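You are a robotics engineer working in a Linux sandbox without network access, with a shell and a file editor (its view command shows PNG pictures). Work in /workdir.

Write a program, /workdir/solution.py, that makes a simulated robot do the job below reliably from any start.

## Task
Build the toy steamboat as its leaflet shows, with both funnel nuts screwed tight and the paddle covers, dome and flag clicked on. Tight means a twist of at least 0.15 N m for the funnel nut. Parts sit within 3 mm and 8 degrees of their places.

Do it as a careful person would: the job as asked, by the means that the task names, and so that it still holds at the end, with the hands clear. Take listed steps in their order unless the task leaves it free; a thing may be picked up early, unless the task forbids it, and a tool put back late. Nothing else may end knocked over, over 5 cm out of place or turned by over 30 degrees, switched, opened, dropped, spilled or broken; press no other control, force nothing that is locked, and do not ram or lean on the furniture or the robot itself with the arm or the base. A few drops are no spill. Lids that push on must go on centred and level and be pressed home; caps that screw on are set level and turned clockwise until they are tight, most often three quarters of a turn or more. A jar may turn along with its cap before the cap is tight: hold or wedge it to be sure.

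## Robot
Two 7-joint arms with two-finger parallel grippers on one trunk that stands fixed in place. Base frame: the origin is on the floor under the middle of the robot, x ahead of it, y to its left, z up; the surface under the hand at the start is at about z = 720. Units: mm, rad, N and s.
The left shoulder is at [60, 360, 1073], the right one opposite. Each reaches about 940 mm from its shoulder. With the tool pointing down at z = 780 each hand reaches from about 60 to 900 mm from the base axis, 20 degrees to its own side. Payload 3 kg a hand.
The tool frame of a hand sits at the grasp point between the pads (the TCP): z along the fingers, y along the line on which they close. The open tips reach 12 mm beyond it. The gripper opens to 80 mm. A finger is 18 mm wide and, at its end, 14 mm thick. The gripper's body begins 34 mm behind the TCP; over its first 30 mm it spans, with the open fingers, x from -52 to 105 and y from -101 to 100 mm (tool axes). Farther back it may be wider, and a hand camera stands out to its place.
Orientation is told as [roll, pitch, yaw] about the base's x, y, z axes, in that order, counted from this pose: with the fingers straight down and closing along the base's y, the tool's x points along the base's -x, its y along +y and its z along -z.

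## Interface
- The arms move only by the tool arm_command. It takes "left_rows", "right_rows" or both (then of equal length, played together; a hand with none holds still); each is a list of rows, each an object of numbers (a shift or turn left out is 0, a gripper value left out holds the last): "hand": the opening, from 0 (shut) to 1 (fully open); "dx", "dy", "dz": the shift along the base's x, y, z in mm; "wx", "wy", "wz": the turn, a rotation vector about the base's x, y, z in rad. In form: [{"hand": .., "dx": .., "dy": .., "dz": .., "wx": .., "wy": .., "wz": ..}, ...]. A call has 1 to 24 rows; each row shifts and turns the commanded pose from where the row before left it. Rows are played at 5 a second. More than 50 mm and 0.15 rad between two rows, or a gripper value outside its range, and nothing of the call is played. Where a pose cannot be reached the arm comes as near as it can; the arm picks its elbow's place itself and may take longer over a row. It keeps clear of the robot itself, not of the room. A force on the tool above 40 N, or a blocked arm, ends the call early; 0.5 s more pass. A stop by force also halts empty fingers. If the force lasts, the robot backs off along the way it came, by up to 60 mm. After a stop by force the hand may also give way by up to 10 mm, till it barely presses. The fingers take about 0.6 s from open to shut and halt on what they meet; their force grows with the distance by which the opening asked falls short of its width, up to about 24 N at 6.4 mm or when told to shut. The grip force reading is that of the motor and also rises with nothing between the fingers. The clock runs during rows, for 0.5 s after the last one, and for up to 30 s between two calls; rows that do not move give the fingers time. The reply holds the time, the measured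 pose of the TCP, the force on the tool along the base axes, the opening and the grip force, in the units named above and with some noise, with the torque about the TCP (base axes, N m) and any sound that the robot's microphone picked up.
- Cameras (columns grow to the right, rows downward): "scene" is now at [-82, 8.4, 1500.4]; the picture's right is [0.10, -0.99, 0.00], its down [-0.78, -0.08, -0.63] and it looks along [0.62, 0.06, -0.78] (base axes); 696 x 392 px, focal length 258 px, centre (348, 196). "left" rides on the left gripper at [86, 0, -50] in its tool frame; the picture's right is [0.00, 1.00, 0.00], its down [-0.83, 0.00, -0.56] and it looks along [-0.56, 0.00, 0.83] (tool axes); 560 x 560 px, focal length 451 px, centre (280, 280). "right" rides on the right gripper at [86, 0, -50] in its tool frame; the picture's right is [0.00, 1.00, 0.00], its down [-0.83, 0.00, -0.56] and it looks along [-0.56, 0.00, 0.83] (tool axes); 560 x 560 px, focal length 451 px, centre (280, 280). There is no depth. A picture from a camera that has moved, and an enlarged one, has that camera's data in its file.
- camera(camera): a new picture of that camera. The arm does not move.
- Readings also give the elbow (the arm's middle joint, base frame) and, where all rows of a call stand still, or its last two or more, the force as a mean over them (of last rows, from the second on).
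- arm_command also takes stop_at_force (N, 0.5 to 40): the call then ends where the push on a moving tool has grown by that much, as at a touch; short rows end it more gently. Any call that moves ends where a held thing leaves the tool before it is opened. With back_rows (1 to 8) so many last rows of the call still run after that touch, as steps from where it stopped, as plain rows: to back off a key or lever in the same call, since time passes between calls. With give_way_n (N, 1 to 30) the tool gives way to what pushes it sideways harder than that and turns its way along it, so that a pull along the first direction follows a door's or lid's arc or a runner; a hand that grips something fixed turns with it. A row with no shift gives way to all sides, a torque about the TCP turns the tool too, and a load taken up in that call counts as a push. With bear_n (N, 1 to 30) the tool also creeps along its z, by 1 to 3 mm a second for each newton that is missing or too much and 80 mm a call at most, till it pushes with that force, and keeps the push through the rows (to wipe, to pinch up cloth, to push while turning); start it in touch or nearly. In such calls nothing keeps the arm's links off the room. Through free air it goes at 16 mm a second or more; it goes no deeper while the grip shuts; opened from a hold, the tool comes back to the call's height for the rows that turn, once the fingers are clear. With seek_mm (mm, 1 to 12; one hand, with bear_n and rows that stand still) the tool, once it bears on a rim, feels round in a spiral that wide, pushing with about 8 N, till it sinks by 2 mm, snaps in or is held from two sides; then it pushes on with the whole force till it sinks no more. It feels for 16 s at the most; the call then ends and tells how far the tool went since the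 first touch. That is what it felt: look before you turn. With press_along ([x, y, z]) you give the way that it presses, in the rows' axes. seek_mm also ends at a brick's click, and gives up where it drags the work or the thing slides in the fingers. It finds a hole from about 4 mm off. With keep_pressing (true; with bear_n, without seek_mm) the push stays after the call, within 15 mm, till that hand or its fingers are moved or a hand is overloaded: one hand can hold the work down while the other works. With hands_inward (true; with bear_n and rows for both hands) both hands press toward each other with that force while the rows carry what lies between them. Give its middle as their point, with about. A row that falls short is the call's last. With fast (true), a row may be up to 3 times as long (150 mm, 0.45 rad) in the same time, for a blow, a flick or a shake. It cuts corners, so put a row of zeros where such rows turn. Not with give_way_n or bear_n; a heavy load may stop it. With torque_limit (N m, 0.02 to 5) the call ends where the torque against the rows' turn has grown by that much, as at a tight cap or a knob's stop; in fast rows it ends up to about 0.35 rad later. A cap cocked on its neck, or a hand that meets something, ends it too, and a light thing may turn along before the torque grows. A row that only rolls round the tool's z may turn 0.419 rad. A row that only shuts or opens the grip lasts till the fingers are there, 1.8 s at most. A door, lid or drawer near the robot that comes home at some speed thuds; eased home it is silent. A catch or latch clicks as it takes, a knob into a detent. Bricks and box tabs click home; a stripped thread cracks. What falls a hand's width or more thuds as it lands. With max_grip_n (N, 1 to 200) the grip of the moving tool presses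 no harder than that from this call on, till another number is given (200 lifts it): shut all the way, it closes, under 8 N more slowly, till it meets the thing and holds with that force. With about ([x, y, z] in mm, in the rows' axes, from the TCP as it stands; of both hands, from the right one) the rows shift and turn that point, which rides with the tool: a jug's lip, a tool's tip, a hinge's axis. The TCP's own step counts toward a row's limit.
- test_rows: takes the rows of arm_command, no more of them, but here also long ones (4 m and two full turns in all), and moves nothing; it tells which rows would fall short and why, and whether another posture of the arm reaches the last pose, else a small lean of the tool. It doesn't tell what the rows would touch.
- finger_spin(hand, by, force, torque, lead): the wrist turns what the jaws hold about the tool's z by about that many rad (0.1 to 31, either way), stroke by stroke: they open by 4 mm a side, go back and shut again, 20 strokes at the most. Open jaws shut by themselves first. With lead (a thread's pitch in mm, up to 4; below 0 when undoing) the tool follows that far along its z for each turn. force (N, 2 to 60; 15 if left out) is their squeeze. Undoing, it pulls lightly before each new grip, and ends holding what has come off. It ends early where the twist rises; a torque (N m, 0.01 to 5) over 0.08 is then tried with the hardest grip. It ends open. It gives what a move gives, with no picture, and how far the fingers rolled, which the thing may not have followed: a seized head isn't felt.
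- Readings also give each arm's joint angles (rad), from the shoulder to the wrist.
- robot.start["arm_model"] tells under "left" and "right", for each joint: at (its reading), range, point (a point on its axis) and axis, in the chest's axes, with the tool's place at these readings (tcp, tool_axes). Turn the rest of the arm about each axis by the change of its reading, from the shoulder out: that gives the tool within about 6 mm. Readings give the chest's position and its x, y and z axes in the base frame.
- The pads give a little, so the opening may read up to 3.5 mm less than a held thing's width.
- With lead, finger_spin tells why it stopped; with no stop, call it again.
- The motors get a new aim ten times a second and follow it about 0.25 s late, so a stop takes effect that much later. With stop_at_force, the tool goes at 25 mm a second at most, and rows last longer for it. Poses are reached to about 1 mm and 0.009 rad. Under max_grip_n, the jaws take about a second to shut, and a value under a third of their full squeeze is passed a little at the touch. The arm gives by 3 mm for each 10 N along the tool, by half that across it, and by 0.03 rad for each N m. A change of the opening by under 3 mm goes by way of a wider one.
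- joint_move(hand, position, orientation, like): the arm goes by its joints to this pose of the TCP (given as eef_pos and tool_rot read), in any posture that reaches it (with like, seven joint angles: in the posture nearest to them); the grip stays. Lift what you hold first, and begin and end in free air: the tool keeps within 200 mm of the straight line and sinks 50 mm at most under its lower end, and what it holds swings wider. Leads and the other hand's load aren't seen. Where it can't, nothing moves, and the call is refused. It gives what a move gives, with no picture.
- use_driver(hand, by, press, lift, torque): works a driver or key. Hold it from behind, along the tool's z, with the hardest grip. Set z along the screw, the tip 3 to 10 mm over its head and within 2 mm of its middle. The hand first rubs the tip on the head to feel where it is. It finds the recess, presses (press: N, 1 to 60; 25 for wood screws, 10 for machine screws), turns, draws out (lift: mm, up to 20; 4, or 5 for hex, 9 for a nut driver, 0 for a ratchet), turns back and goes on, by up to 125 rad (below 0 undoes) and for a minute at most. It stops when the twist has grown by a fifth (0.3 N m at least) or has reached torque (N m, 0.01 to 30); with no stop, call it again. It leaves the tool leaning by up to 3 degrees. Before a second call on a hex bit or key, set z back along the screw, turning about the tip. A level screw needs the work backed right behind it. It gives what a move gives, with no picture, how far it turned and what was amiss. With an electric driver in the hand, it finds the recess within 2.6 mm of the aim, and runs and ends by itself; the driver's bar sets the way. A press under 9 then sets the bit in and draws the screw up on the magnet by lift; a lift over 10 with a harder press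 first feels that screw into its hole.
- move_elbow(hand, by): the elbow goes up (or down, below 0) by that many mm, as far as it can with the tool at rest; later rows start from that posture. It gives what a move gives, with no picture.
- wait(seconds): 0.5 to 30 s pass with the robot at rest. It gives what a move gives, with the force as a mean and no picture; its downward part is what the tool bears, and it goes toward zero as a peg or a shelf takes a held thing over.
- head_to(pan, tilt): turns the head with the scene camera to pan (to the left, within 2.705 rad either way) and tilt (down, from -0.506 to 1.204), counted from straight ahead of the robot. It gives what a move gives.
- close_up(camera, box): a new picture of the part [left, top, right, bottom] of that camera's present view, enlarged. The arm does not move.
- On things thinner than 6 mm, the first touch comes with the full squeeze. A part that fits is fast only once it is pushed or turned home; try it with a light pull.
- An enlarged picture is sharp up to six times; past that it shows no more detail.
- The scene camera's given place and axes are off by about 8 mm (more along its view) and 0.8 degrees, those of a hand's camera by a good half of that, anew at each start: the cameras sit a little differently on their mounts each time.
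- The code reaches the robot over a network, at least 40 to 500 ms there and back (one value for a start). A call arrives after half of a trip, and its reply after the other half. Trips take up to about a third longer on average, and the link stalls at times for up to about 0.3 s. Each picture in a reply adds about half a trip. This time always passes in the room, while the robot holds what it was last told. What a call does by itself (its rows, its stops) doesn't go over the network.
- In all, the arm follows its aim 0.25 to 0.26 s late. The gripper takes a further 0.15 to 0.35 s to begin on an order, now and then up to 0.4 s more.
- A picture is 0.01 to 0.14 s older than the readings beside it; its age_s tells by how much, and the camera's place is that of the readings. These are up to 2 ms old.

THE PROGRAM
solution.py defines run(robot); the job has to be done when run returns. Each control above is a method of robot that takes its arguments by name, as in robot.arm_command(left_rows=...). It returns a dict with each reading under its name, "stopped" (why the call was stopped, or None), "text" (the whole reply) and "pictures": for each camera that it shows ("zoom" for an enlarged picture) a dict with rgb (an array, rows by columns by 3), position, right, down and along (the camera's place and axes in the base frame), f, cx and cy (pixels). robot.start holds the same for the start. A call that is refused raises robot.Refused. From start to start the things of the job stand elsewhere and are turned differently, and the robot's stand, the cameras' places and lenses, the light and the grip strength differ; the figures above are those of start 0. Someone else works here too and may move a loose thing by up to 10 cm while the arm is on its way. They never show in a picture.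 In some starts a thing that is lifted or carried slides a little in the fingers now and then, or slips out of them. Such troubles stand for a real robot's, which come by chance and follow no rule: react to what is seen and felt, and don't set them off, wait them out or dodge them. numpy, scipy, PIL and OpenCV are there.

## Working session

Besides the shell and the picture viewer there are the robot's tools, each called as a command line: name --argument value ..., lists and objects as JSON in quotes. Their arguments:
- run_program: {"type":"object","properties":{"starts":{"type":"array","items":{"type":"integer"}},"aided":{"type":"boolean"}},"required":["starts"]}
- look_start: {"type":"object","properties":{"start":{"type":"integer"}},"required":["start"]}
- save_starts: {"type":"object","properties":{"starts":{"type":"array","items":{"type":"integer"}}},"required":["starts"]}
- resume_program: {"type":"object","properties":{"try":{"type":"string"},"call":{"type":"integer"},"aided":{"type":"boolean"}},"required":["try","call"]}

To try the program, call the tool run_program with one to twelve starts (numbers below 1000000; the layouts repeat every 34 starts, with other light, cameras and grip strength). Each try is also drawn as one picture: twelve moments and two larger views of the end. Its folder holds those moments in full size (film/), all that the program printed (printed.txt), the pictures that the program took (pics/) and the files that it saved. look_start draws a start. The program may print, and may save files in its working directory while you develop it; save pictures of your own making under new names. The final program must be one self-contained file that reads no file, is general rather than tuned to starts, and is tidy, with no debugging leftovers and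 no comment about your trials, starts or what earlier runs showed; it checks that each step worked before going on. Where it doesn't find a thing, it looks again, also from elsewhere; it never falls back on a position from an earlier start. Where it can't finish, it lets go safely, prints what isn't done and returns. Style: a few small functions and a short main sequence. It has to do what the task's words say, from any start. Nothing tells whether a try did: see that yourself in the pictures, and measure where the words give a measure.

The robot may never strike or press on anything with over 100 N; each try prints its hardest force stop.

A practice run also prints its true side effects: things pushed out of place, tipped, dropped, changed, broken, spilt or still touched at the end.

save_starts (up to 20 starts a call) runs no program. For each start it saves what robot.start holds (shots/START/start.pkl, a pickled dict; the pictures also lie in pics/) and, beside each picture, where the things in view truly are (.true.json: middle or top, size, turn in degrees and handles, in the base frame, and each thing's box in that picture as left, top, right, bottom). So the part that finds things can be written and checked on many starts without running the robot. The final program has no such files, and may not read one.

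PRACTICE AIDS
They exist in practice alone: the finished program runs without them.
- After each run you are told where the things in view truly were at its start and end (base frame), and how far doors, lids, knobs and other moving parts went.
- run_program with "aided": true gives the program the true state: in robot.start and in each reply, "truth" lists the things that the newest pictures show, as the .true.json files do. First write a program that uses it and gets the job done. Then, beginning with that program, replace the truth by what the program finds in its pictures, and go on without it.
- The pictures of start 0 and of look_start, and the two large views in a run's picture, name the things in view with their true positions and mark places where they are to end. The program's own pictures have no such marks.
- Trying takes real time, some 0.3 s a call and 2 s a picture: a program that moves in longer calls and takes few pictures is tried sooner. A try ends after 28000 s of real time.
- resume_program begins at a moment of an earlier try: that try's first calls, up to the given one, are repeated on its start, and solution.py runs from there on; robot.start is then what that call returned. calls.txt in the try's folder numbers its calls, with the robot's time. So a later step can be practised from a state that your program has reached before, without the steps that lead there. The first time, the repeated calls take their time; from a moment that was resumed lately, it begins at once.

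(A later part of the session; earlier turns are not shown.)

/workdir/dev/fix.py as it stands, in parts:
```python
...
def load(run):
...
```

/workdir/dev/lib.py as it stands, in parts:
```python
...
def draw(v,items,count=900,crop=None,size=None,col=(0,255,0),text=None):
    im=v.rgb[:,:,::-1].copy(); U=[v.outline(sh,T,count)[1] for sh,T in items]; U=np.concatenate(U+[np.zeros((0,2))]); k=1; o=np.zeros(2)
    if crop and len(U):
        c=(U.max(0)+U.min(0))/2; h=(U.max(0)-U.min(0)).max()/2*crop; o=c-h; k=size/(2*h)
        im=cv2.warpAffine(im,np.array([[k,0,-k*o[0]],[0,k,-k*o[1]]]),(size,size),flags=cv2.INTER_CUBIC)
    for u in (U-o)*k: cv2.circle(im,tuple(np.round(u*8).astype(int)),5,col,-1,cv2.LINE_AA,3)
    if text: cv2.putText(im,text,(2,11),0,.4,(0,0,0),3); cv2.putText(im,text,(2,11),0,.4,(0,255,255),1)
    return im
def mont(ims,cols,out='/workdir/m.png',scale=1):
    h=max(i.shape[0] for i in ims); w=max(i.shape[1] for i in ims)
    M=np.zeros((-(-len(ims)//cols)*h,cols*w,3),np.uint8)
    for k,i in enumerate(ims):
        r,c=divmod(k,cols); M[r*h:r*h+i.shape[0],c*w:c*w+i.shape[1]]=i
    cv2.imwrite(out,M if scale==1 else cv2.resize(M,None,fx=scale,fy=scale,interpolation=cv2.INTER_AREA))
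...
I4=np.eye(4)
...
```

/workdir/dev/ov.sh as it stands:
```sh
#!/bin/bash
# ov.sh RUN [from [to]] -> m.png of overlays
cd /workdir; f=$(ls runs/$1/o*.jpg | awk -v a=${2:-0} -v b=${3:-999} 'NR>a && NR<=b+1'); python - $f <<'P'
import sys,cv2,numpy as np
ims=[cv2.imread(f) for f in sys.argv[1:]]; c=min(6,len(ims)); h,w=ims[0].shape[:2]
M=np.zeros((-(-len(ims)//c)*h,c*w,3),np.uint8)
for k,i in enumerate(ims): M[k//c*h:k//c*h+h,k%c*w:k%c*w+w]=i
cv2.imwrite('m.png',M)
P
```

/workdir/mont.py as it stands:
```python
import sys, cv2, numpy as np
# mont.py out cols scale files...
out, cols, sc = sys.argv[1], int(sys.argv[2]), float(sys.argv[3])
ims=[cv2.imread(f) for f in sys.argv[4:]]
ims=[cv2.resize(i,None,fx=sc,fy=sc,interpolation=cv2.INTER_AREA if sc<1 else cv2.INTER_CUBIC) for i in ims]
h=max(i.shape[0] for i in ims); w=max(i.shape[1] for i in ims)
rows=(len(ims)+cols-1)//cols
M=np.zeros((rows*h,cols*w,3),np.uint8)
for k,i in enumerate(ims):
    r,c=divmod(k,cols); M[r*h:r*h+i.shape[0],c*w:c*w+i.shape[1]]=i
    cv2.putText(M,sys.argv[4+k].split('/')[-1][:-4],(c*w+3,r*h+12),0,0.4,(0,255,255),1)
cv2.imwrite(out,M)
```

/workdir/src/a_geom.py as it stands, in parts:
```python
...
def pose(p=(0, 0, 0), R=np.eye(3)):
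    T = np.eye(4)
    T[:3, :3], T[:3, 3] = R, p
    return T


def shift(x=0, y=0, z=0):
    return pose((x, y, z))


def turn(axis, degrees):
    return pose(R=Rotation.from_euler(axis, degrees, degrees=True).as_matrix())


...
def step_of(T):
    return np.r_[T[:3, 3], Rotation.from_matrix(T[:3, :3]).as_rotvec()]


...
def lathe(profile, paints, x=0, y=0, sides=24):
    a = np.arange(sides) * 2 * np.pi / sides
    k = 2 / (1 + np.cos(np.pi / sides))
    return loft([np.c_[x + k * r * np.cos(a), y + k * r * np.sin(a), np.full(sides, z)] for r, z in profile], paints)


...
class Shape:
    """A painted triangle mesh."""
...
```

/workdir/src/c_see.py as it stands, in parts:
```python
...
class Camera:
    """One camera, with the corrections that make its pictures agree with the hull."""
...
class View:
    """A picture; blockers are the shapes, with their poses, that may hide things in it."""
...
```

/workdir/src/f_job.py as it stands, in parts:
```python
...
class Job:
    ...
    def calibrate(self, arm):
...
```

```bash
cd /workdir; python - <<'E'
import numpy as np,glob
np.set_printoptions(suppress=True,precision=1,linewidth=200)
for f in sorted(glob.glob('runs/012*/sweep*.npy')):
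    L=np.load(f); print(f); k=1000 if 'wz' in f else 1
    D=L-L[0]; D[:,4:]*=1000; D[:,0]=L[:,0]*k
    for r in D[:, :]: print(' '.join('%5.1f'%x for x in r[:4]),'|',' '.join('%3.0f'%x for x in r[4:7]),'|',' '.join('%3.0f'%x for x in r[7:]))
E
```

```text
runs/012_start0/sweep_dx.npy
  0.2   0.0   0.0   0.0 |   0   0   0 |   0   0   0   0   0   0   0
  0.4   0.6   0.1  -0.3 |   0   0   0 |   0   2   0  -2   0  -2   0
  0.6   0.5   0.1  -0.5 |   0   0   0 |   0   2   0  -2   0  -2   0
  0.8   0.5   0.1  -0.5 |   0   0   0 |   0   2   0  -2   0  -2   0
  1.0   1.6   0.0  -0.7 |   0   0   0 |   0   5  -2  -5   0   0   0
  1.2   1.5   0.0  -0.6 |   0   0   0 |   0   4  -2  -5   0   0   0
  1.4   1.6   0.0  -0.6 |   0   0   0 |   0   4  -2  -5   0   0   0
  1.6   1.5   0.0  -0.6 |   0   0   0 |   0   4  -2  -5   0   0   0
  1.8   1.8   0.2  -0.5 |   0   0   0 |   0   5  -2  -7   0   0   0
  2.0   2.1   0.3  -0.5 |   0   0   0 |   0   5  -2  -7  -2   2   0
  2.2   2.1   0.3  -0.5 |   0   0   0 |   0   5  -2  -7  -2   2   0
  2.4   2.1   0.3  -0.5 |   0   0   0 |   0   5  -2  -7   0   2   0
  2.6   2.1   0.2  -0.5 |   0   0   0 |   0   5  -2  -7  -2   2   0
  2.8   3.2   0.4  -1.6 |   0   0   0 |   0  11  -2 -10  -2   0   0
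  3.0   3.1   0.4  -1.5 |   0   0   0 |   0   9  -2 -10  -2   0   0
  3.2   3.1   0.4  -1.5 |   0   0   0 |   0   9  -2 -10  -2   0   0
  3.4   3.1   0.4  -1.5 |   0   0   0 |   0   9  -2 -10  -2   0   0
  3.6   3.1   0.4  -1.5 |   0   0   0 |   0   9  -2 -10  -2   0   0
  3.8   4.1   0.5  -1.6 |   0   0   0 |   0  12  -2 -14  -2   2  -2
  4.0   3.8  -0.4  -1.2 |   0   0   0 |  -2   9  -2 -12  -2   2  -2
  4.2   3.8  -0.4  -1.3 |   0   0   0 |  -2  11  -2 -12  -2   2  -2
  4.4   4.4  -0.3  -1.3 |   0   0   0 |  -2  12  -2 -14  -2   3  -2
  4.2   4.1  -0.1  -1.1 |   0   0   0 |  -2  11  -2 -14  -2   2  -2
  4.0   4.2  -0.1  -1.1 |   0   0   0 |  -2  11  -2 -14  -2   2  -2
  3.8   4.1  -0.1  -1.1 |   0   0   0 |  -2  11  -2 -14  -2   2  -2
  3.6   4.2  -0.1  -1.1 |   0   0   0 |  -2  11  -2 -14  -2   2  -2
  3.4   3.2  -0.3  -1.1 |   0   0   0 |  -2   9  -2 -10  -2   0  -2
  3.2   3.3  -0.3  -1.2 |   0   0   0 |  -2   9  -2 -10  -2   2  -2
  3.0   3.2  -0.3  -1.2 |   0   0   0 |  -2   9  -2 -10  -2   2  -2
  2.8   3.3  -0.3  -1.2 |   0   0   0 |  -2   9  -2 -10  -2   2  -2
  2.6   2.4  -0.5  -0.2 |   0   0   0 |  -2   4  -2  -7   0   2  -2
  2.4   2.6  -0.5  -0.3 |   0   0   0 |  -2   5  -2  -7   0   2  -2
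  2.2   2.6  -0.5  -0.3 |   0   0   0 |  -2   5  -2  -7   0   2  -2
  2.0   2.5  -0.5  -0.3 |   0   0   0 |  -2   5  -2  -7   0   2  -2
  1.8   2.5  -0.5  -0.3 |   0   0   0 |  -2   5  -2  -7   0   2  -2
  1.6   2.5  -0.5  -0.3 |   0   0   0 |  -2   5  -2  -7   0   2  -2
  1.4   1.5  -0.7  -1.2 |   0   0   0 |  -2   4   0  -4  -2  -2   0
  1.2   1.6  -0.7  -1.1 |   0   0   0 |  -2   4   0  -4   0  -2   0
  1.0   1.6  -0.7  -1.2 |   0   0   0 |  -2   4   0  -4   0  -2   0
  0.8   1.6  -0.7  -1.2 |   0   0   0 |  -2   4   0  -4   0  -2   0
  0.6   0.3  -0.5  -1.2 |   0   0   0 |   0   2   0   0   0  -4   0
  0.4   0.4  -0.5  -1.3 |   0   0   0 |  -2   2   0   0   0  -4   0
  0.2   0.4  -0.5  -1.3 |   0   0   0 |  -2   2   0   0   0  -4   0
 -0.0   0.4  -0.5  -1.3 |   0   0   0 |  -2   2   0   0   0  -4   0
  1.0   1.3  -0.7  -1.3 |   0   0   0 |  -2   4   0  -4   0  -2   0
 -0.0   0.3   0.2  -0.2 |   0   0   0 |   0   0   0  -2   0   0   2
  1.0   1.2   0.4  -0.2 |   0   0   0 |   0   4   0  -5   0   2   0
  2.0   2.3  -0.4  -0.2 |   0   0   0 |  -2   5  -2  -7   0   2  -2
  1.0   1.2   0.4  -0.4 |   0   0   0 |   0   4   0  -5  -2   0   2
 -0.0   0.2   0.4  -0.3 |   0   0   0 |   0   0   0  -2   0   0   2
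runs/012_start1/sweep_wz.npy
  1.0   0.0   0.0   0.0 |   0   0   0 |   0   0   0   0   0   0   0
  2.0   0.0   0.0   0.0 |   0   0  -1 |   0   2   0   0   0   0   0
  3.0   1.2  -0.2   0.0 |   0   0  -1 |   0   3   0  -3   0   1   0
  4.0   1.1  -0.2   0.0 |   0   0  -1 |   0   3   0  -3   0   1   0
  5.0   1.2   0.0  -1.0 |   0   0  -1 |   0   5   0  -3  -2   0   0
  6.0   1.1   0.0  -0.9 |   0   0  -1 |   0   5   0  -3  -2   0   0
  7.0   1.1   0.0  -0.9 |   0   0  -1 |   0   5   0  -3  -2   0   0
  8.0   1.1   0.0  -0.9 |   0   0  -1 |   0   5   0  -3  -2   0   0
  9.0   0.3  -0.1  -1.0 |   0   0   9 |   0   3   2   0  -2  -2  -7
 10.0   0.4  -0.2  -0.9 |   0   0   7 |   0   3   2   0  -2  -2  -7
 11.0   0.3  -0.2  -0.9 |   0   0   7 |   0   3   2   0  -2  -2  -7
 12.0   0.4  -0.2  -0.9 |   0   0   7 |   0   3   2   0  -2  -2  -7
 13.0   0.8   0.0  -0.9 |   2   2   7 |   0   5   0  -1  -2   0  -8
 14.0   0.8   0.1  -0.7 |   0   0   7 |   0   3   2  -1  -2   0  -7
 15.0   0.8   0.1  -0.8 |   0   0   7 |   0   3   2  -1  -2   0  -7
 16.0   0.8   0.1  -0.8 |   0   0   7 |   0   3   0  -1  -2   0  -7
 17.0   0.8   0.1  -0.8 |   0   0   7 |   0   3   2  -1  -2   0  -7
 18.0   0.8   0.1  -0.8 |  -1   0  16 |  -2   3   2  -1  -4   0 -15
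 19.0   0.8   0.1  -0.8 |  -1   0  16 |  -2   3   2  -1  -2   0 -15
 20.0   0.8   0.1  -0.8 |  -1   0  16 |  -2   3   2  -1  -2   0 -15
 21.0   0.8   0.1  -0.8 |  -1   0  16 |  -2   3   2  -1  -2   0 -15
 22.0   0.8   0.1  -0.8 |  -1   0  16 |  -2   3   2  -1  -2   0 -15
 21.0  -0.1   0.9  -1.0 |  -1   0  18 |   0   3   4   0  -4  -2 -14
 20.0   0.3   0.5  -1.2 |  -1   0  16 |  -2   3   2  -1  -2  -2 -15
 19.0   0.3   0.5  -1.1 |  -1   0  16 |  -2   3   2  -1  -2  -2 -15
 18.0   1.2   0.2  -0.9 |   1   2  16 |  -2   5   2  -3  -4   0 -15
 17.0  -0.3  -0.6  -0.9 |  -1   0  16 |  -2   2   2   2  -2  -4 -17
 16.0  -0.3  -0.6  -0.9 |  -1   0  16 |  -2   2   2   2  -2  -2 -17
 15.0   0.4   0.1  -0.9 |  -1   2  16 |  -2   3   2  -1  -2   0 -15
 14.0   0.5  -0.1  -0.9 |   0   0   7 |   0   3   2  -1  -2   0  -8
 13.0   0.5   0.0  -0.8 |   0   0   7 |   0   3   2  -1  -2   0  -7
 12.0   0.5   0.0  -0.9 |   0   0   7 |   0   3   2  -1  -2   0  -7
 11.0   0.5   0.0  -0.9 |   0   0   7 |   0   3   2  -1  -2   0  -7
 10.0   0.5   0.0  -0.9 |   0   0   7 |   0   3   2  -1  -2   0  -7
  9.0   0.5   0.0  -0.9 |   0   0   7 |   0   3   2  -1  -2   0  -7
  8.0   0.5  -0.1  -0.9 |   0   0   7 |   0   3   2  -1  -2   0  -7
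  7.0   0.6   1.0  -0.9 |   0   0   7 |   0   5   2  -3  -2   0  -5
  6.0   0.6   0.9  -0.9 |   0   0  -1 |   1   5   0  -3  -2   0   2
  5.0   0.6   0.9  -0.9 |   0   0  -1 |   1   5   0  -3  -2   0   2
  4.0   0.6   0.9  -0.9 |   0   2  -1 |   1   5   0  -3  -2   0   2
  3.0   0.6   0.9  -0.9 |   0   2  -1 |   1   5   0  -3  -2   0   2
  2.0   0.6   0.9  -0.9 |   0   0  -1 |   1   5   0  -3  -2   0   2
  1.0   0.6   0.9  -0.9 |   0   2  -1 |   1   5   0  -3  -2   0   2
  0.0   0.6   0.9  -0.9 |   0   2  -1 |   1   5   0  -3  -2   0   2
  5.0   0.5   0.5  -1.0 |   2   2   1 |   1   3   0  -1  -2   0   2
  0.0   0.5   0.5  -1.1 |   0   2  -1 |   1   3   0  -1  -2  -2   2
  5.0   0.5   0.2  -0.9 |   0   2  -1 |   1   3   0  -1  -2  -2   2
 10.0   0.7  -0.6  -1.0 |   0   0   7 |  -2   3   2   0  -2  -2  -8
  5.0   0.6  -0.2  -1.1 |   0   0  -1 |   0   3   0   0  -2  -2   0
  0.0   0.6  -0.2  -1.0 |   0   0  -1 |   0   3   0   0  -2  -2   0
runs/012_start2/sweep_dy.npy
  0.2   0.0   0.0   0.0 |   0   0   0 |   0   0   0   0   0   0   0
  0.4   0.1   0.0   0.0 |   0   0   0 |   0   0   0  -2   0   0   0
  0.6  -0.8   1.1  -0.1 |   0   0   0 |   2   0   0   0   0  -2   2
  0.8  -0.7   1.0   0.0 |   0   0   0 |   2   0   1   0   0  -2   2
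  1.0  -0.8   1.0  -0.1 |   0   0   0 |   2   0   1   0   0  -2   2
  1.2  -0.8   0.8   0.9 |   0   0   0 |   2  -2   1   0   0   2   2
  1.4  -0.9   1.9   1.1 |   0   0   0 |   4   0   1  -4   0   2   4
  1.6  -0.9   1.9   1.0 |   0   0   0 |   4   0   1  -4   0   2   4
  1.8  -0.8   1.8  -0.2 |   0   0   0 |   4   1   1  -2  -2   0   4
  2.0  -0.8   1.8  -0.1 |   0   0   0 |   4   1   1  -2  -2   0   4
  2.2  -0.8   1.8  -0.1 |   0   0   0 |   4   1   1  -2  -2   0   4
  2.4  -0.8   1.8  -0.1 |   0   0   0 |   4   1   1  -2  -2   0   4
  2.6  -0.7   2.8   0.1 |   0   0   0 |   4   3   1  -5  -2   2   5
  2.8  -0.6   2.9   1.1 |   0   0   0 |   4   1   1  -5  -2   4   5
  3.0  -0.6   2.9   1.0 |   0   0   0 |   4   1   1  -5  -2   4   5
  3.2  -0.6   2.9   1.0 |   0   0   0 |   4   1   1  -5  -2   4   5
  3.4  -0.6   2.9   1.0 |   0   0   0 |   4   1   1  -5  -2   4   5
  3.6  -0.6   2.9   1.0 |   0   0   0 |   4   1   1  -5  -2   4   5
  3.8   0.3   4.0   0.9 |   0   0   0 |   5   5   1 -11  -2   5   5
  4.0   0.3   4.0   0.9 |   0   0   0 |   5   5   1 -11  -2   5   5
  4.2   0.4   3.8  -0.1 |   0   0   0 |   5   7   1 -11  -3   4   7
  4.4   0.3   3.7  -0.1 |   0   0   0 |   5   7   1 -11  -3   4   7
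  4.2   0.3   3.8  -0.1 |   0   0   0 |   5   7   1 -11  -3   4   7
  4.0   0.3   3.8  -0.1 |   0   0   0 |   5   7   1 -11  -3   4   7
  3.8  -0.7   3.9  -0.1 |   0   0   0 |   5   5   1  -7  -2   2   7
  3.6   0.0   3.9   0.5 |   0   0   0 |   5   5   1  -9  -2   4   7
  3.4  -0.1   4.1   0.5 |   0   0   0 |   5   5   1  -9  -2   4   7
  3.2  -0.2   2.9   0.6 |   0   0   0 |   4   3   1  -7  -2   4   5
  3.0  -0.2   3.0   0.7 |   0   0   0 |   4   3   1  -7  -2   4   5
  2.8  -0.2   2.9   0.6 |   0   0   0 |   4   3   1  -7  -2   4   5
  2.6  -0.2   2.9   0.6 |   0   0   0 |   4   3   1  -7  -2   4   5
  2.4  -0.2   3.0   0.6 |   0   0   0 |   4   3   1  -7  -2   4   5
  2.2  -0.2   2.9   0.6 |   0   0   0 |   4   3   1  -7  -2   4   5
  2.0  -0.1   1.8   0.6 |   0   0   0 |   2   1   1  -4  -2   2   4
  1.8  -0.1   1.9   0.6 |   0   0   0 |   2   1   1  -5  -2   2   4
  1.6  -0.1   1.9   0.6 |   0   0   0 |   2   1   1  -5  -2   2   4
  1.4  -1.2   2.1   0.7 |   0   0   0 |   4   0   1  -2   0   0   4
  1.2  -1.1   2.1   0.7 |   0   0   0 |   4   0   1  -2   0   0   4
  1.0  -1.1   2.0   0.7 |   0   0   0 |   4   0   1  -2   0   0   4
  0.8  -0.1   0.7   0.5 |   0   0   0 |   2   0   1  -2   0   2   2
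  0.6  -0.1   0.8   0.5 |   0   0   0 |   2   0   1  -2   0   2   2
  0.4  -0.3   0.8  -0.7 |   0   0   0 |   2   1   0  -2  -2  -2   2
  0.2  -0.2  -0.2   0.6 |   0   0   0 |   0  -2   0   0   0   0  -2
 -0.0  -0.3  -0.1   0.5 |   0   0   0 |   0  -2   0   0   0   0   0
  1.0  -0.2   0.8   0.5 |   0   0   0 |   2   0   1  -2   0   2   2
 -0.0  -0.2  -0.1   0.4 |   0   0   0 |   0  -2   0   0   0   0   0
  1.0  -0.2   1.0   0.3 |   0   0   0 |   2   0   1  -2   0   0   2
  2.0  -0.3   1.6   0.3 |   0   0   0 |   2   1   1  -4  -2   2   4
  1.0  -0.3   0.7   0.2 |   0   0   0 |   0   0   1  -2   0   0   2
 -0.0  -0.3   0.8   0.2 |   0   0   0 |   2   0   1  -2   0   0   2
runs/012_start3/sweep_dz.npy
  0.2   0.0   0.0   0.0 |   0   0   0 |   0   0   0   0   0   0   0
  0.4  -0.1   0.0  -0.1 |   0   0   0 |   0   0   0   0   0   0   0
  0.6  -1.1  -0.3  -0.2 |  -2   0   0 |   0  -4   0   3   2   0   0
  0.8  -1.0  -0.3  -0.3 |   0   0   0 |   0  -4   0   3   2   0   0
  1.0  -1.0  -0.2  -0.3 |   0   0   0 |   0  -4   0   3   2   0   0
  1.2  -1.0  -0.3  -0.3 |   0   0   0 |   0  -4   0   3   2   0   0
  1.4  -1.0  -0.2  -0.3 |   0   0   0 |   0  -4   0   3   2   0   0
  1.6  -0.9  -0.8   0.0 |   0   0   0 |  -2  -4   0   5   2   0   0
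  1.8  -0.9  -0.7   0.1 |   0   0   0 |  -2  -4   0   5   2   0   0
  2.0  -0.9  -0.7   0.1 |   0   0   0 |  -2  -4   0   5   2   0   0
  2.2  -0.9  -0.7   0.1 |   0   0   0 |  -2  -4   0   5   2   0   0
  2.4  -0.9  -0.8   1.6 |  -2   0   0 |  -2  -6   0   3   2   2  -2
  2.6  -0.9  -0.8   1.4 |   0   0   0 |  -2  -6   0   3   2   2   0
  2.8  -0.9  -0.8   1.4 |   0   0   0 |  -2  -6   0   3   2   2   0
  3.0  -0.9  -0.8   1.4 |   0   0   0 |  -2  -6   0   3   2   2   0
  3.2  -0.9  -0.8   1.4 |   0   0   0 |  -2  -6   0   3   2   2   0
  3.4  -0.7  -0.6   2.5 |  -2   0   0 |  -2  -7   2   3   4   4  -2
  3.6  -0.8  -0.6   2.4 |   0   0   0 |  -2  -7   2   3   4   4  -2
  3.8  -0.8  -0.6   2.4 |   0   0   0 |  -2  -7   2   3   4   4  -2
  4.0  -0.8  -0.6   2.4 |   0   0   0 |  -2  -7   2   3   4   4  -2
  4.2  -0.8  -1.0   3.6 |  -2   0   0 |  -2  -9   2   3   4   7  -2
  4.4  -0.8  -1.1   3.4 |   0   0   0 |  -2  -9   2   3   4   7  -2
  4.2  -0.8  -1.1   3.4 |   0   0   0 |  -2  -9   2   3   4   7  -2
  4.0  -1.9  -1.3   3.4 |   0   0   0 |  -2 -13   2   7   4   5  -2
  3.8  -1.8  -1.3   3.4 |   0   0   0 |  -2 -13   2   7   4   5  -2
  3.6  -1.8  -1.3   3.4 |   0   0   0 |  -2 -13   2   7   4   5  -2
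  3.4  -2.1  -1.2   2.3 |   0   0   0 |  -2 -11   2   7   4   4  -2
  3.2  -2.0  -1.2   2.5 |   0   0   0 |  -2 -11   2   7   4   4  -2
  3.0  -2.0  -1.2   2.4 |   0   0   0 |  -2 -11   2   7   4   4  -2
  2.8  -2.0  -1.2   2.4 |   0   0   0 |  -2 -11   2   7   4   4  -2
  2.6  -1.8  -1.2   1.1 |   0   0   0 |  -2  -9   2   8   4   0  -2
  2.4  -0.8  -1.1   1.3 |   0   0   0 |  -2  -6   0   3   2   2  -2
  2.2  -0.9  -1.2   1.3 |   0   0   0 |  -2  -6   2   3   2   2  -2
  2.0  -0.9  -1.1   1.2 |   0   0   0 |  -2  -6   2   3   2   2  -2
  1.8  -1.4  -1.3   1.1 |   0   0   0 |  -2  -7   2   7   2   2  -2
  1.6  -1.4  -1.4   1.0 |   0   0   0 |  -2  -7   2   7   2   2  -2
  1.4  -1.5  -1.2   0.0 |   0   0   0 |  -2  -6   0   7   2  -2   0
  1.2  -1.5  -1.2   0.2 |   0   0   0 |  -2  -6   0   7   2  -2   0
  1.0  -1.5  -1.2   0.2 |   0   0   0 |  -2  -6   0   7   2  -2   0
  0.8  -1.5  -1.2   0.2 |   0   0   0 |  -2  -6   0   7   2  -2   0
  0.6  -1.5  -1.2   0.2 |   0   0   0 |  -2  -6   0   7   2  -2   0
  0.4  -1.6  -1.2  -1.0 |   0   0   0 |  -2  -4   0   7   2  -3   0
  0.2  -1.5  -1.2  -0.9 |   0   0   0 |  -2  -4   0   7   2  -3   0
 -0.0  -1.5  -1.2  -0.9 |   0   0   0 |  -2  -4   0   7   2  -3   0
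  1.0  -0.4  -0.9   0.2 |   0   0   0 |  -2  -4   0   3   2   0  -2
 -0.0  -0.4  -1.0  -0.8 |   0   0   0 |  -2  -2   0   3   0  -2   0
  1.0  -0.2  -1.2   0.2 |   0   0   0 |  -2  -4   0   3   2   0  -2
  2.0  -0.3  -1.1   1.2 |   0   0   0 |  -2  -6   0   3   2   2  -2
  1.0  -0.5  -1.1   0.0 |   0   0   0 |  -2  -4   0   3   2   0  -2
 -0.0  -1.7  -0.5  -0.9 |   0   0   0 |   0  -4   2   7   0  -3   1
```

```bash
cd /workdir
ls runs/011_start0/pics | grep png | tr '\n' ' '; cat runs/011_start0/pics/015_right.json; cat >> dev/lib.py <<'E'
def loadpic(f):
    j=json.load(open(f[:-4]+'.json')); j['rgb']=cv2.imread(f)[:,:,::-1].copy(); return j
E
```

```text
000_left.png 000_right.png 000_scene.png 005_scene.png 006_zoom.png 007_zoom.png 008_scene.png 009_zoom.png 010_zoom.png 011_zoom.png 012_zoom.png 013_zoom.png 014_zoom.png 017_right.png 019_right.png 022_right.png 024_right.png 028_left.png 031_left.png 033_left.png 036_left.png 044_left.png 053_left.png 060_left.png 068_left.png 077_left.png cat: runs/011_start0/pics/015_right.json: No such file or directory
```

```bash
cd /workdir && cat runs/011_start0/pics/017_right.json; cat > dev/c1.py <<'E'
exec(open('/workdir/dev/lib.py').read())
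from itertools import combinations
st=pickle.load(open('runs/011_start0/state00.pkl','rb'))
for k,(side,ids) in enumerate((('right',(17,19,22,24)),('left',(28,31,33,36,53,68,77)))):
    for sub in [ids[:4]]+list(combinations(ids[:4],3))+([ids] if len(ids)>4 else []):
        cam=Camera(None,side,None); cam.frame,cam.mount,cam.lens,cam.tint=st['arms'][k][0]
        V=[View(cam,loadpic('runs/011_start0/pics/%03d_%s.png'%(i,side))) for i in sub]
        q=cam.calibrate(V,HULL.shape,(1.5,.8,.5,.4,.4,.4,.4,.4))
        print(side,sub,'%.3f'%q,step_of(cam.frame)*[1,1,1,57.3,57.3,57.3],step_of(cam.mount)*[1,1,1,1e3,1e3,1e3],'%.4f'%cam.lens)
        if len(sub)>3:
            for v in V:
                T,q=fit(v,HULL.shape,I4,(.8,.5,.4,.4),(3,3,3,.02,.02,.02)); print('     ',step_of(T)*[1,1,1,1e3,1e3,1e3],'%.2f'%q)
E
OMP_NUM_THREADS=1 python dev/c1.py; python mont.py m.png 3 0.7 runs/011_start0/pics/0{28,31,33,36,53,77}_left.png
```

```text
{"position": [437.4, 20.6, 1045.0], "right": [-0.0892, 0.996, -0.007], "down": [0.8166, 0.0771, 0.572], "along": [0.5702, 0.0452, -0.8203], "f": 450.9, "cx": 280.0, "cy": 280.0, "age_s": 0.087}right (17, 19, 22, 24) 0.649 [629.28  95.84 763.95   0.01   0.1  -90.1 ] [ 3.58 -3.25 -6.67  1.02  0.74 -2.9 ] 0.9992
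      [ 0.06 -0.07  0.15 -1.83 -0.37 -0.68] 0.66
      [-0.42 -0.1  -0.19  0.51  2.31  1.14] 0.65
      [-0.05  0.11  0.3   4.59 -2.42  0.52] 0.65
      [-0.07  0.05 -0.18  1.21 -0.83  0.41] 0.66
right (17, 19, 22) 0.644 [629.2   95.84 763.91   0.     0.13 -90.01] [ 3.13 -3.58 -6.42  0.12  2.   -4.23] 0.9990
right (17, 19, 24) 0.644 [629.25  95.79 763.92  -0.04   0.15 -90.17] [ 3.93 -3.12 -6.76  1.68 -0.32 -1.76] 0.9991
right (17, 22, 24) 0.647 [629.46  95.77 763.24  -0.01   0.09 -90.18] [ 3.33 -3.38 -6.1   1.53  1.46 -1.77] 0.9993
right (19, 22, 24) 0.651 [629.32  96.   763.89   0.05  -0.   -90.15] [ 3.86 -2.78 -6.66  2.3  -0.42 -2.17] 0.9992
left (28, 31, 33, 36) 0.640 [626.22  96.27 762.58  -0.13  -0.02 -89.71] [-0.24  3.46  7.88 -2.32  1.66 -1.31] 1.0012
      [-0.03 -0.07  0.09 -0.26  0.38 -1.02] 0.67
      [ 0.37  0.01 -0.48 -0.75 -1.99  0.85] 0.62
      [-0.04  0.13  0.53  4.46  0.26  0.05] 0.63
      [ 0.01  0.02 -0.15  3.63 -3.53  0.28] 0.65
left (28, 31, 33) 0.636 [626.22  96.32 763.06  -0.12   0.07 -89.79] [ 0.04  4.01  7.48 -1.34  0.73 -0.33] 1.0010
left (28, 31, 36) 0.640 [626.03  96.07 762.53  -0.22   0.07 -89.67] [-0.24  4.06  7.91 -0.31  0.94 -2.74] 1.0007
left (28, 33, 36) 0.648 [626.21  96.27 763.06  -0.06  -0.06 -89.74] [-0.35  3.2   7.54 -3.74  1.89 -0.95] 1.0013
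left (31, 33, 36) 0.640 [626.28  96.23 762.57  -0.15  -0.16 -89.73] [-0.47  3.5   7.82 -2.32  2.67 -0.01] 1.0010
left (28, 31, 33, 36, 53, 68, 77) 0.582 [626.17  96.26 762.57  -0.13  -0.03 -89.68] [-0.31  3.63  8.04 -1.79  1.89 -1.97] 1.0008
      [-0.04 -0.04  0.04 -0.96  0.32 -0.95] 0.67
      [ 0.43  0.03 -0.49 -1.36 -1.46  0.82] 0.62
      [-0.05  0.11  0.48  4.68  0.49  0.17] 0.63
      [ 0.06  0.01 -0.21  3.48 -2.95  0.37] 0.65
      [-0.02  0.09  0.    0.46  0.15  0.79] 0.51
      [0. 0. 0. 0. 0. 0.] 0.00
      [ 0.22 -0.5  -0.11 -2.82 -0.21  1.14] 0.42
```

View /workdir/m.png

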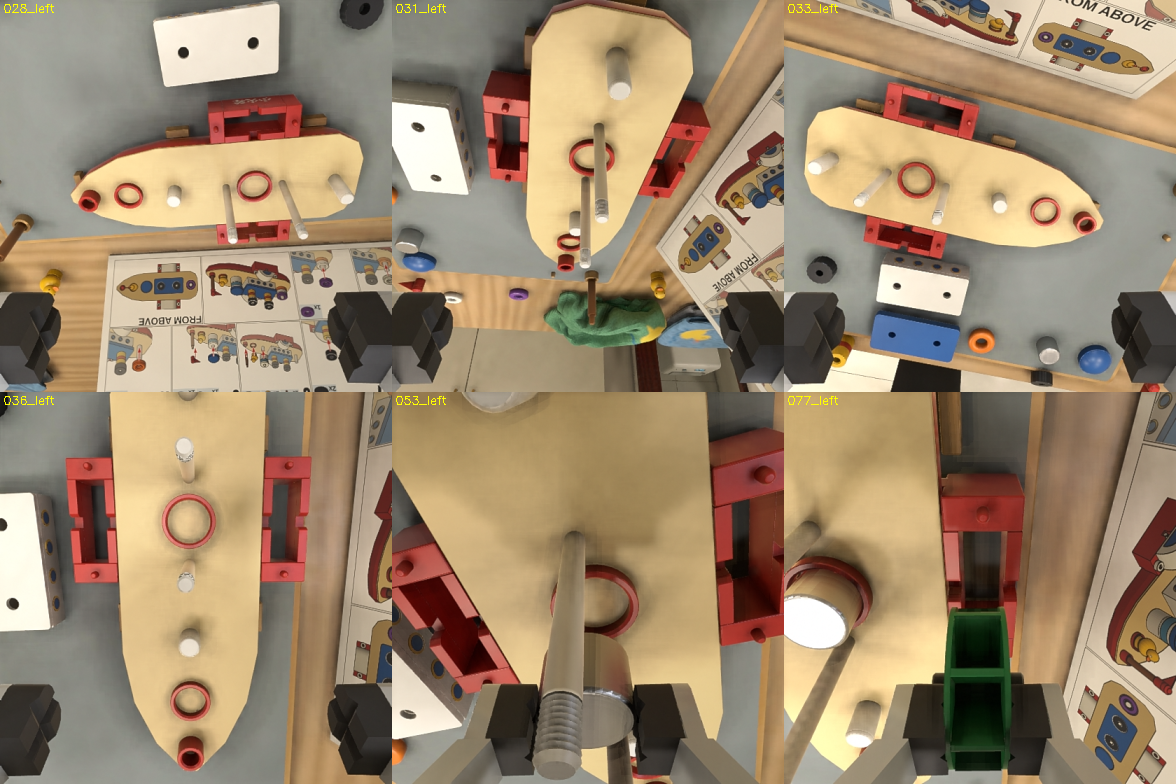

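```bash
cd /workdir && cat > dev/c2.py <<'E'
exec(open('/workdir/dev/lib.py').read())
st=pickle.load(open('runs/011_start0/state00.pkl','rb'))
cam=Camera(None,'left',None); cam.frame,cam.mount,cam.lens,cam.tint=st['arms'][1][0]
solid=Shape(lathe([(0,-8),(24,-8),(24,8),(0,8)],'green',sides=32),lathe([(0, -14), (2.5, -14), (2.5, 14), (0, 14)], "steel", sides=10))
ims=[]
for i,T0,H,o in ((68,shift(-211,-209,-5.6)@ON_EDGE,shift(-211,-209.7,64.6),32),(77,shift(1.1,65.8,48.8)@ON_EDGE,shift(1.1,65.8,70.3),16)):
    v=View(cam,loadpic('runs/011_start0/pics/%03d_left.png'%i))
    v.blockers=[(FINGER,H@turn('z',a)@shift(y=o/2)) for a in (0,180)]+[(FIXTURES,I4)]
    for sh in (WHEEL.shape,solid):
        for dy in (-1.5,0,1.5):
            T,q=fit(v,sh,shift(y=dy)@T0,(2.5,1.5,.8,.5,.3),(3,3,3,.02,.02,.001)); print(i,T[:3,3],'%.2f'%q)
        ims.append(draw(v,[(sh,T)],300,1.15,560))
mont(ims,2)
E
OMP_NUM_THREADS=1 python dev/c2.py
```

```text
68 [-211.78 -206.81   -5.65] 0.52
68 [-211.78 -206.81   -5.66] 0.52
68 [-211.79 -206.81   -5.65] 0.52
68 [-210.41 -207.07   -8.26] 0.51
68 [-210.44 -207.08   -8.22] 0.51
68 [-210.44 -207.07   -8.22] 0.52
77 [-0.3  64.91 46.96] 0.39
77 [ 0.92 65.03 49.6 ] 0.41
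77 [ 0.91 65.03 49.61] 0.41
77 [ 2.26 63.84 47.91] 0.56
77 [ 2.22 63.85 47.93] 0.56
77 [ 2.25 63.85 47.92] 0.56
```

View /workdir/m.png

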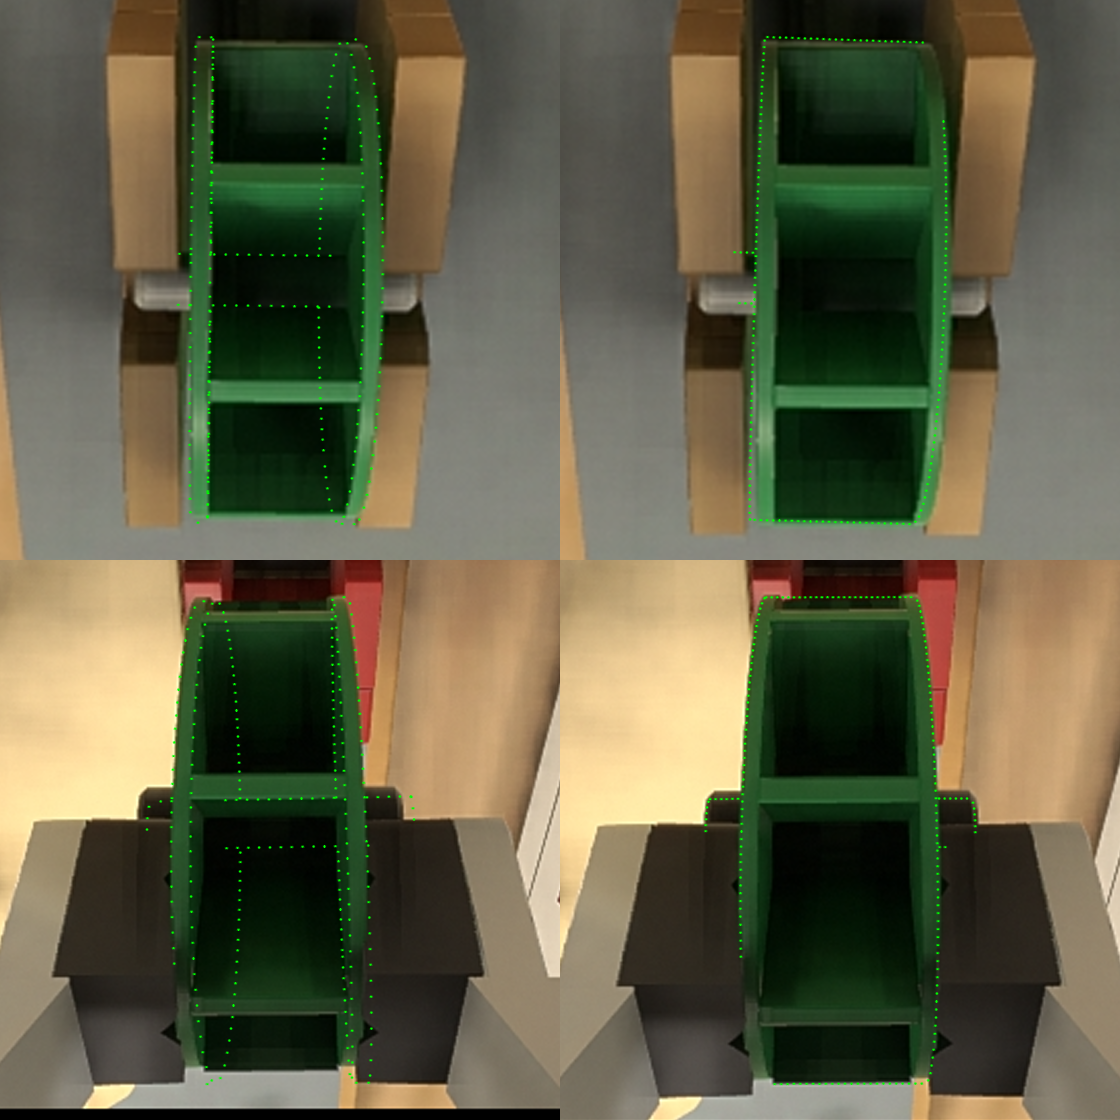

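```bash
cd /workdir && cat > dev/c3.py <<'E'
exec(open('/workdir/dev/lib.py').read())
st=pickle.load(open('runs/011_start0/state00.pkl','rb'))
cam=Camera(None,'left',None); cam.frame,cam.mount,cam.lens,cam.tint=st['arms'][1][0]
for i in (28,31,33,36,44,53,60,68,77):
    p=loadpic('runs/011_start0/pics/%03d_left.png'%i); v=View(cam,p)
    H=inv(cam.frame)@v.told@turn('x',180)@turn('z',-90)@inv(CAMERA_IN_HAND)
    H2=inv(cam.frame)@v.told@turn('x',180)@turn('z',90)@inv(CAMERA_IN_HAND)
    print(i,v.T[:3,3],step_of(H)*[1,1,1,57.3,57.3,57.3],step_of(H2)*[1,1,1,57.3,57.3,57.3],p['age_s'])
s=pickle.load(open('shots/0/start.pkl','rb'))
for side in ('left','right'):
    T=pose(s[side+'_eef_pos'],Rotation.from_euler('xyz',s[side+'_tool_rot']).as_matrix()); v=View(cam,s['pictures'][side]); print((inv(T)@v.told).round(3))
E
OMP_NUM_THREADS=1 python dev/c3.py
```

```text
28 [  42.61 -184.11  277.02] [  49.98 -105.27  232.42    0.23   -0.68   84.64] [  43.59 -175.64  183.31   56.84   51.4   -82.34] 0.111
31 [-172.68  -32.87  183.9 ] [-85.54 -17.77 162.98   1.38 -16.65   9.62] [-139.04  -26.94   96.21  116.69    9.84 -127.15] 0.088
33 [ 32.97 102.75 297.98] [ 50.37  40.11 234.48   9.9   11.83 -74.78] [ 30.06 118.45 205.24 -49.28  37.22  95.67] 0.1
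36 [  3.93   4.43 221.53] [ 57.92   4.35 148.42   0.09  23.57  -0.35] [-26.65   4.89 132.54 -68.52   0.19 166.1 ] 0.091
44 [ 140.03 -160.     86.47] [ 208.48 -199.31   41.42   -0.36   -0.19  -29.88] [ 146.84 -164.19   -7.29  -86.68   23.48  127.07] 0.103
53 [-77.78  18.41 107.42] [ -1.84  -2.22  61.95   0.02   0.02 -15.39] [-70.47  16.68  13.62 -93.73  12.64 137.98] 0.101
60 [-73.98  13.29 134.06] [  1.66  -1.63  85.94   0.81   1.91 -11.71] [-69.52  13.64  40.06 -93.     8.77 141.89] 0.085
68 [-290.45 -212.15  108.96] [-211.87 -210.59   63.33    0.49    0.15    0.68] [-283.17 -211.02   15.15  100.83    1.24 -148.78] 0.093
77 [-79.31  64.52 113.49] [-0.56 64.55 68.12  0.09 -0.05 -0.2 ] [ -71.69   64.87   19.7  -101.12    0.07  148.67] 0.106
[[ -0.     0.83   0.56 -87.8 ]
 [  1.     0.     0.     0.7 ]
 [  0.     0.56  -0.83  48.5 ]
 [  0.     0.     0.     1.  ]]
[[ -0.     0.83   0.56 -84.5 ]
 [  1.     0.     0.     0.4 ]
 [  0.     0.56  -0.83  49.8 ]
 [  0.     0.     0.     1.  ]]
```

```bash
cd /workdir && cat > dev/c4.py <<'E'
exec(open('/workdir/dev/lib.py').read())
C=CAMERA_IN_HAND@turn('x',180)@turn('z',-90)
print(C.round(3))
for run in ('005_start0','008_start6','008_start10'):
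  L=pickle.load(open('runs/%s/log.pkl'%run,'rb'))
  for l in L:
    if 'hand' in l and l['hand'] in('left','right') and l['pic']['cx']==280:
        s,side=l['r'],l['hand']; T=pose(s[side+'_eef_pos'],Rotation.from_euler('xyz',s[side+'_tool_rot']).as_matrix()); v=View(None,l['pic'])
        N=T@C
        print(run,side,T[:3,3].round(),np.degrees(s[side+'_tool_rot']).round(),'base diff',v.told[:3,3]-N[:3,3],'cam diff',step_of(inv(N)@v.told)*[1,1,1,1e3,1e3,1e3])
E
OMP_NUM_THREADS=1 python dev/c4.py
```

```text
[[  0.     0.83   0.56 -86.  ]
 [  1.    -0.    -0.     0.  ]
 [  0.     0.56  -0.83  50.  ]
 [  0.     0.     0.     1.  ]]
005_start0 right [ 650.   15. 1012.] [ 0. 27.  0.] base diff [1.36 0.31 0.04] cam diff [ 0.31  1.36  0.12 -0.18  0.52  0.72]
005_start0 right [537.  51. 992.] [ 0. -1. -0.] base diff [ 1.29  0.42 -0.09] cam diff [ 0.42  1.    0.82 -0.35  1.07  0.76]
005_start0 right [567. -22. 990.] [-0. -1. 45.] base diff [1.28 0.08 0.04] cam diff [-0.85  0.81  0.53 -0.93  1.2   0.02]
005_start0 right [640. -52. 992.] [ 0. -1. 90.] base diff [1.28 0.59 0.18] cam diff [-1.28  0.59  0.19  0.05  1.31 -0.48]
005_start0 right [ 639.   72. 1014.] [ 0. 29. 90.] base diff [ 1.34  0.05 -0.02] cam diff [-1.34  0.05  0.02 -1.05  0.38 -0.86]
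005_start0 right [ 672.   21. 1010.] [ -0.  14. 135.] base diff [ 1.43  0.67 -0.02] cam diff [-1.49 -0.51 -0.15 -0.53  0.07  0.34]
005_start0 right [ 639.   51. 1015.] [   0.   24. -180.] base diff [ 1.61  0.34 -0.2 ] cam diff [-0.34 -1.62 -0.09 -1.8  -0.64 -1.99]
005_start0 right [640. -34. 998.] [-0.  4. 90.] base diff [ 1.45  0.3  -0.07] cam diff [-1.45  0.22  0.21 -1.29  0.73 -0.32]
005_start0 right [557.  50. 999.] [0. 4. 0.] base diff [ 1.21  0.52 -0.16] cam diff [ 0.51  0.96  0.76  0.7   1.5  -0.61]
005_start0 right [582. 108. 999.] [ -0.   4. -45.] base diff [1.17 0.29 0.3 ] cam diff [ 1.04  0.68  0.04  1.01  1.08 -1.33]
005_start0 right [478. 109. 943.] [  0. -21. -20.] base diff [ 0.92  0.7  -0.  ] cam diff [0.97 0.36 0.52 0.32 0.46 0.42]
005_start0 left [ 671.   70. 1012.] [-0. 33. -0.] base diff [-0.99  0.71 -1.06] cam diff [ 0.71 -1.02  1.03  0.2   0.82 -1.49]
005_start0 left [537.  51. 992.] [ 0. -1.  0.] base diff [-1.41  0.9  -1.19] cam diff [ 0.9  -1.84  0.17  0.19  0.02 -0.8 ]
005_start0 left [569. 122. 992.] [ -0.  -1. -45.] base diff [-1.12  0.88 -1.19] cam diff [-0.15 -1.84  0.16  0.66 -0.38  0.57]
005_start0 left [641. 153. 992.] [ -0.  -1. -90.] base diff [-1.62  0.66 -1.28] cam diff [-1.63 -1.27  0.68  1.78  1.37 -1.28]
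005_start0 left [ 639.   28. 1013.] [  0.  29. -90.] base diff [-1.01  1.01 -1.02] cam diff [-1.   -1.1   0.92 -0.43 -0.11 -0.27]
005_start0 left [ 669.   79. 1010.] [   0.   15. -135.] base diff [-1.21  0.75 -1.08] cam diff [-1.39 -0.05  1.11 -0.48 -1.67 -2.43]
005_start0 left [ 639.   50. 1014.] [  -0.   24. -180.] base diff [-1.28  0.66 -0.85] cam diff [-0.66  1.11  1.06 -0.88 -0.25 -1.64]
005_start0 left [ 640.  133. 1000.] [  0.   4. -90.] base diff [-0.95  0.89 -1.1 ] cam diff [-0.96 -1.31  0.51  1.07 -1.21 -0.11]
005_start0 left [558.  51. 999.] [-0.  4.  0.] base diff [-1.22  0.58 -0.96] cam diff [ 0.59 -1.53  0.22  0.12  1.11 -1.14]
005_start0 left [ 581.  -10. 1000.] [ 0.  4. 45.] base diff [-1.72  0.45 -0.97] cam diff [ 1.53 -1.26  0.39 -1.    1.3  -0.2 ]
008_start6 right [521.  48. 992.] [ 0. -1.  5.] base diff [-1.27  0.74 -0.22] cam diff [ 0.84 -1.11 -0.5  -0.92  1.77 -0.76]
008_start6 right [604. -48. 928.] [ -0. -16.  80.] base diff [-1.35  0.44  0.03] cam diff [ 1.4   0.16  0.13 -0.65  1.46 -0.61]
008_start6 right [666.  45. 995.] [  0.  14. 165.] base diff [-0.78  0.86 -0.27] cam diff [-0.63  0.82  0.58 -1.21  0.   -1.65]
008_start6 right [628.  97. 896.] [-0. 25. 90.] base diff [-1.02  0.39  0.12] cam diff [ 1.02  0.4  -0.05 -1.44 -0.33 -2.21]
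008_start6 left [518.  67. 994.] [-0. -1. -5.] base diff [ 0.06 -1.3  -1.09] cam diff [-1.28 -0.49  0.99 -0.7   1.73 -1.14]
008_start6 left [606. 198. 924.] [  0. -15. -80.] base diff [ 0.06 -0.83 -0.74] cam diff [-0.09 -0.03  1.12  0.81  1.37 -0.77]
008_start6 left [666.  67. 996.] [  -0.   14. -165.] base diff [ 0.42 -1.07 -0.88] cam diff [ 1.14 -0.42  0.78 -0.52 -0.08 -2.8 ]
008_start6 left [626.  56. 894.] [ -1.  24. -90.] base diff [ 0.03 -1.25 -0.87] cam diff [ 0.05  1.08  1.07  0.75  1.43 -1.56]
008_start10 right [420.  -4. 993.] [ 0. -1.  5.] base diff [0.55 0.66 0.06] cam diff [ 0.61  0.53  0.29  0.14  1.48 -0.61]
008_start10 right [507. -97. 926.] [ -0. -16.  80.] base diff [ 0.6   0.81 -0.09] cam diff [-0.45  0.51  0.75 -0.47  0.31  1.17]
008_start10 right [565.  -3. 996.] [  0.  14. 165.] base diff [ 0.6   0.74 -0.08] cam diff [-0.87 -0.4  -0.06 -0.9   0.91  0.78]
008_start10 right [527.  47. 896.] [ 0. 24. 90.] base diff [0.61 0.86 0.32] cam diff [-0.62  0.9  -0.17  0.71  0.97  0.06]
008_start10 left [420.  17. 993.] [-0. -1. -5.] base diff [-1.32 -0.04 -0.68] cam diff [-0.15 -1.47 -0.2   1.45 -0.27 -1.32]
008_start10 left [507. 149. 926.] [  0. -15. -80.] base diff [-1.07  0.3  -0.95] cam diff [-1.01 -1.03  0.24 -0.23 -1.36 -2.18]
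008_start10 left [566.  16. 994.] [  -0.   14. -165.] base diff [-1.09  0.01 -1.05] cam diff [-0.28  0.62  1.35 -0.91  1.05  0.88]
008_start10 left [527.   6. 894.] [  0.  25. -90.] base diff [-1.4   0.05 -0.96] cam diff [-1.4  -0.21  0.93 -0.07 -1.25  0.66]
```

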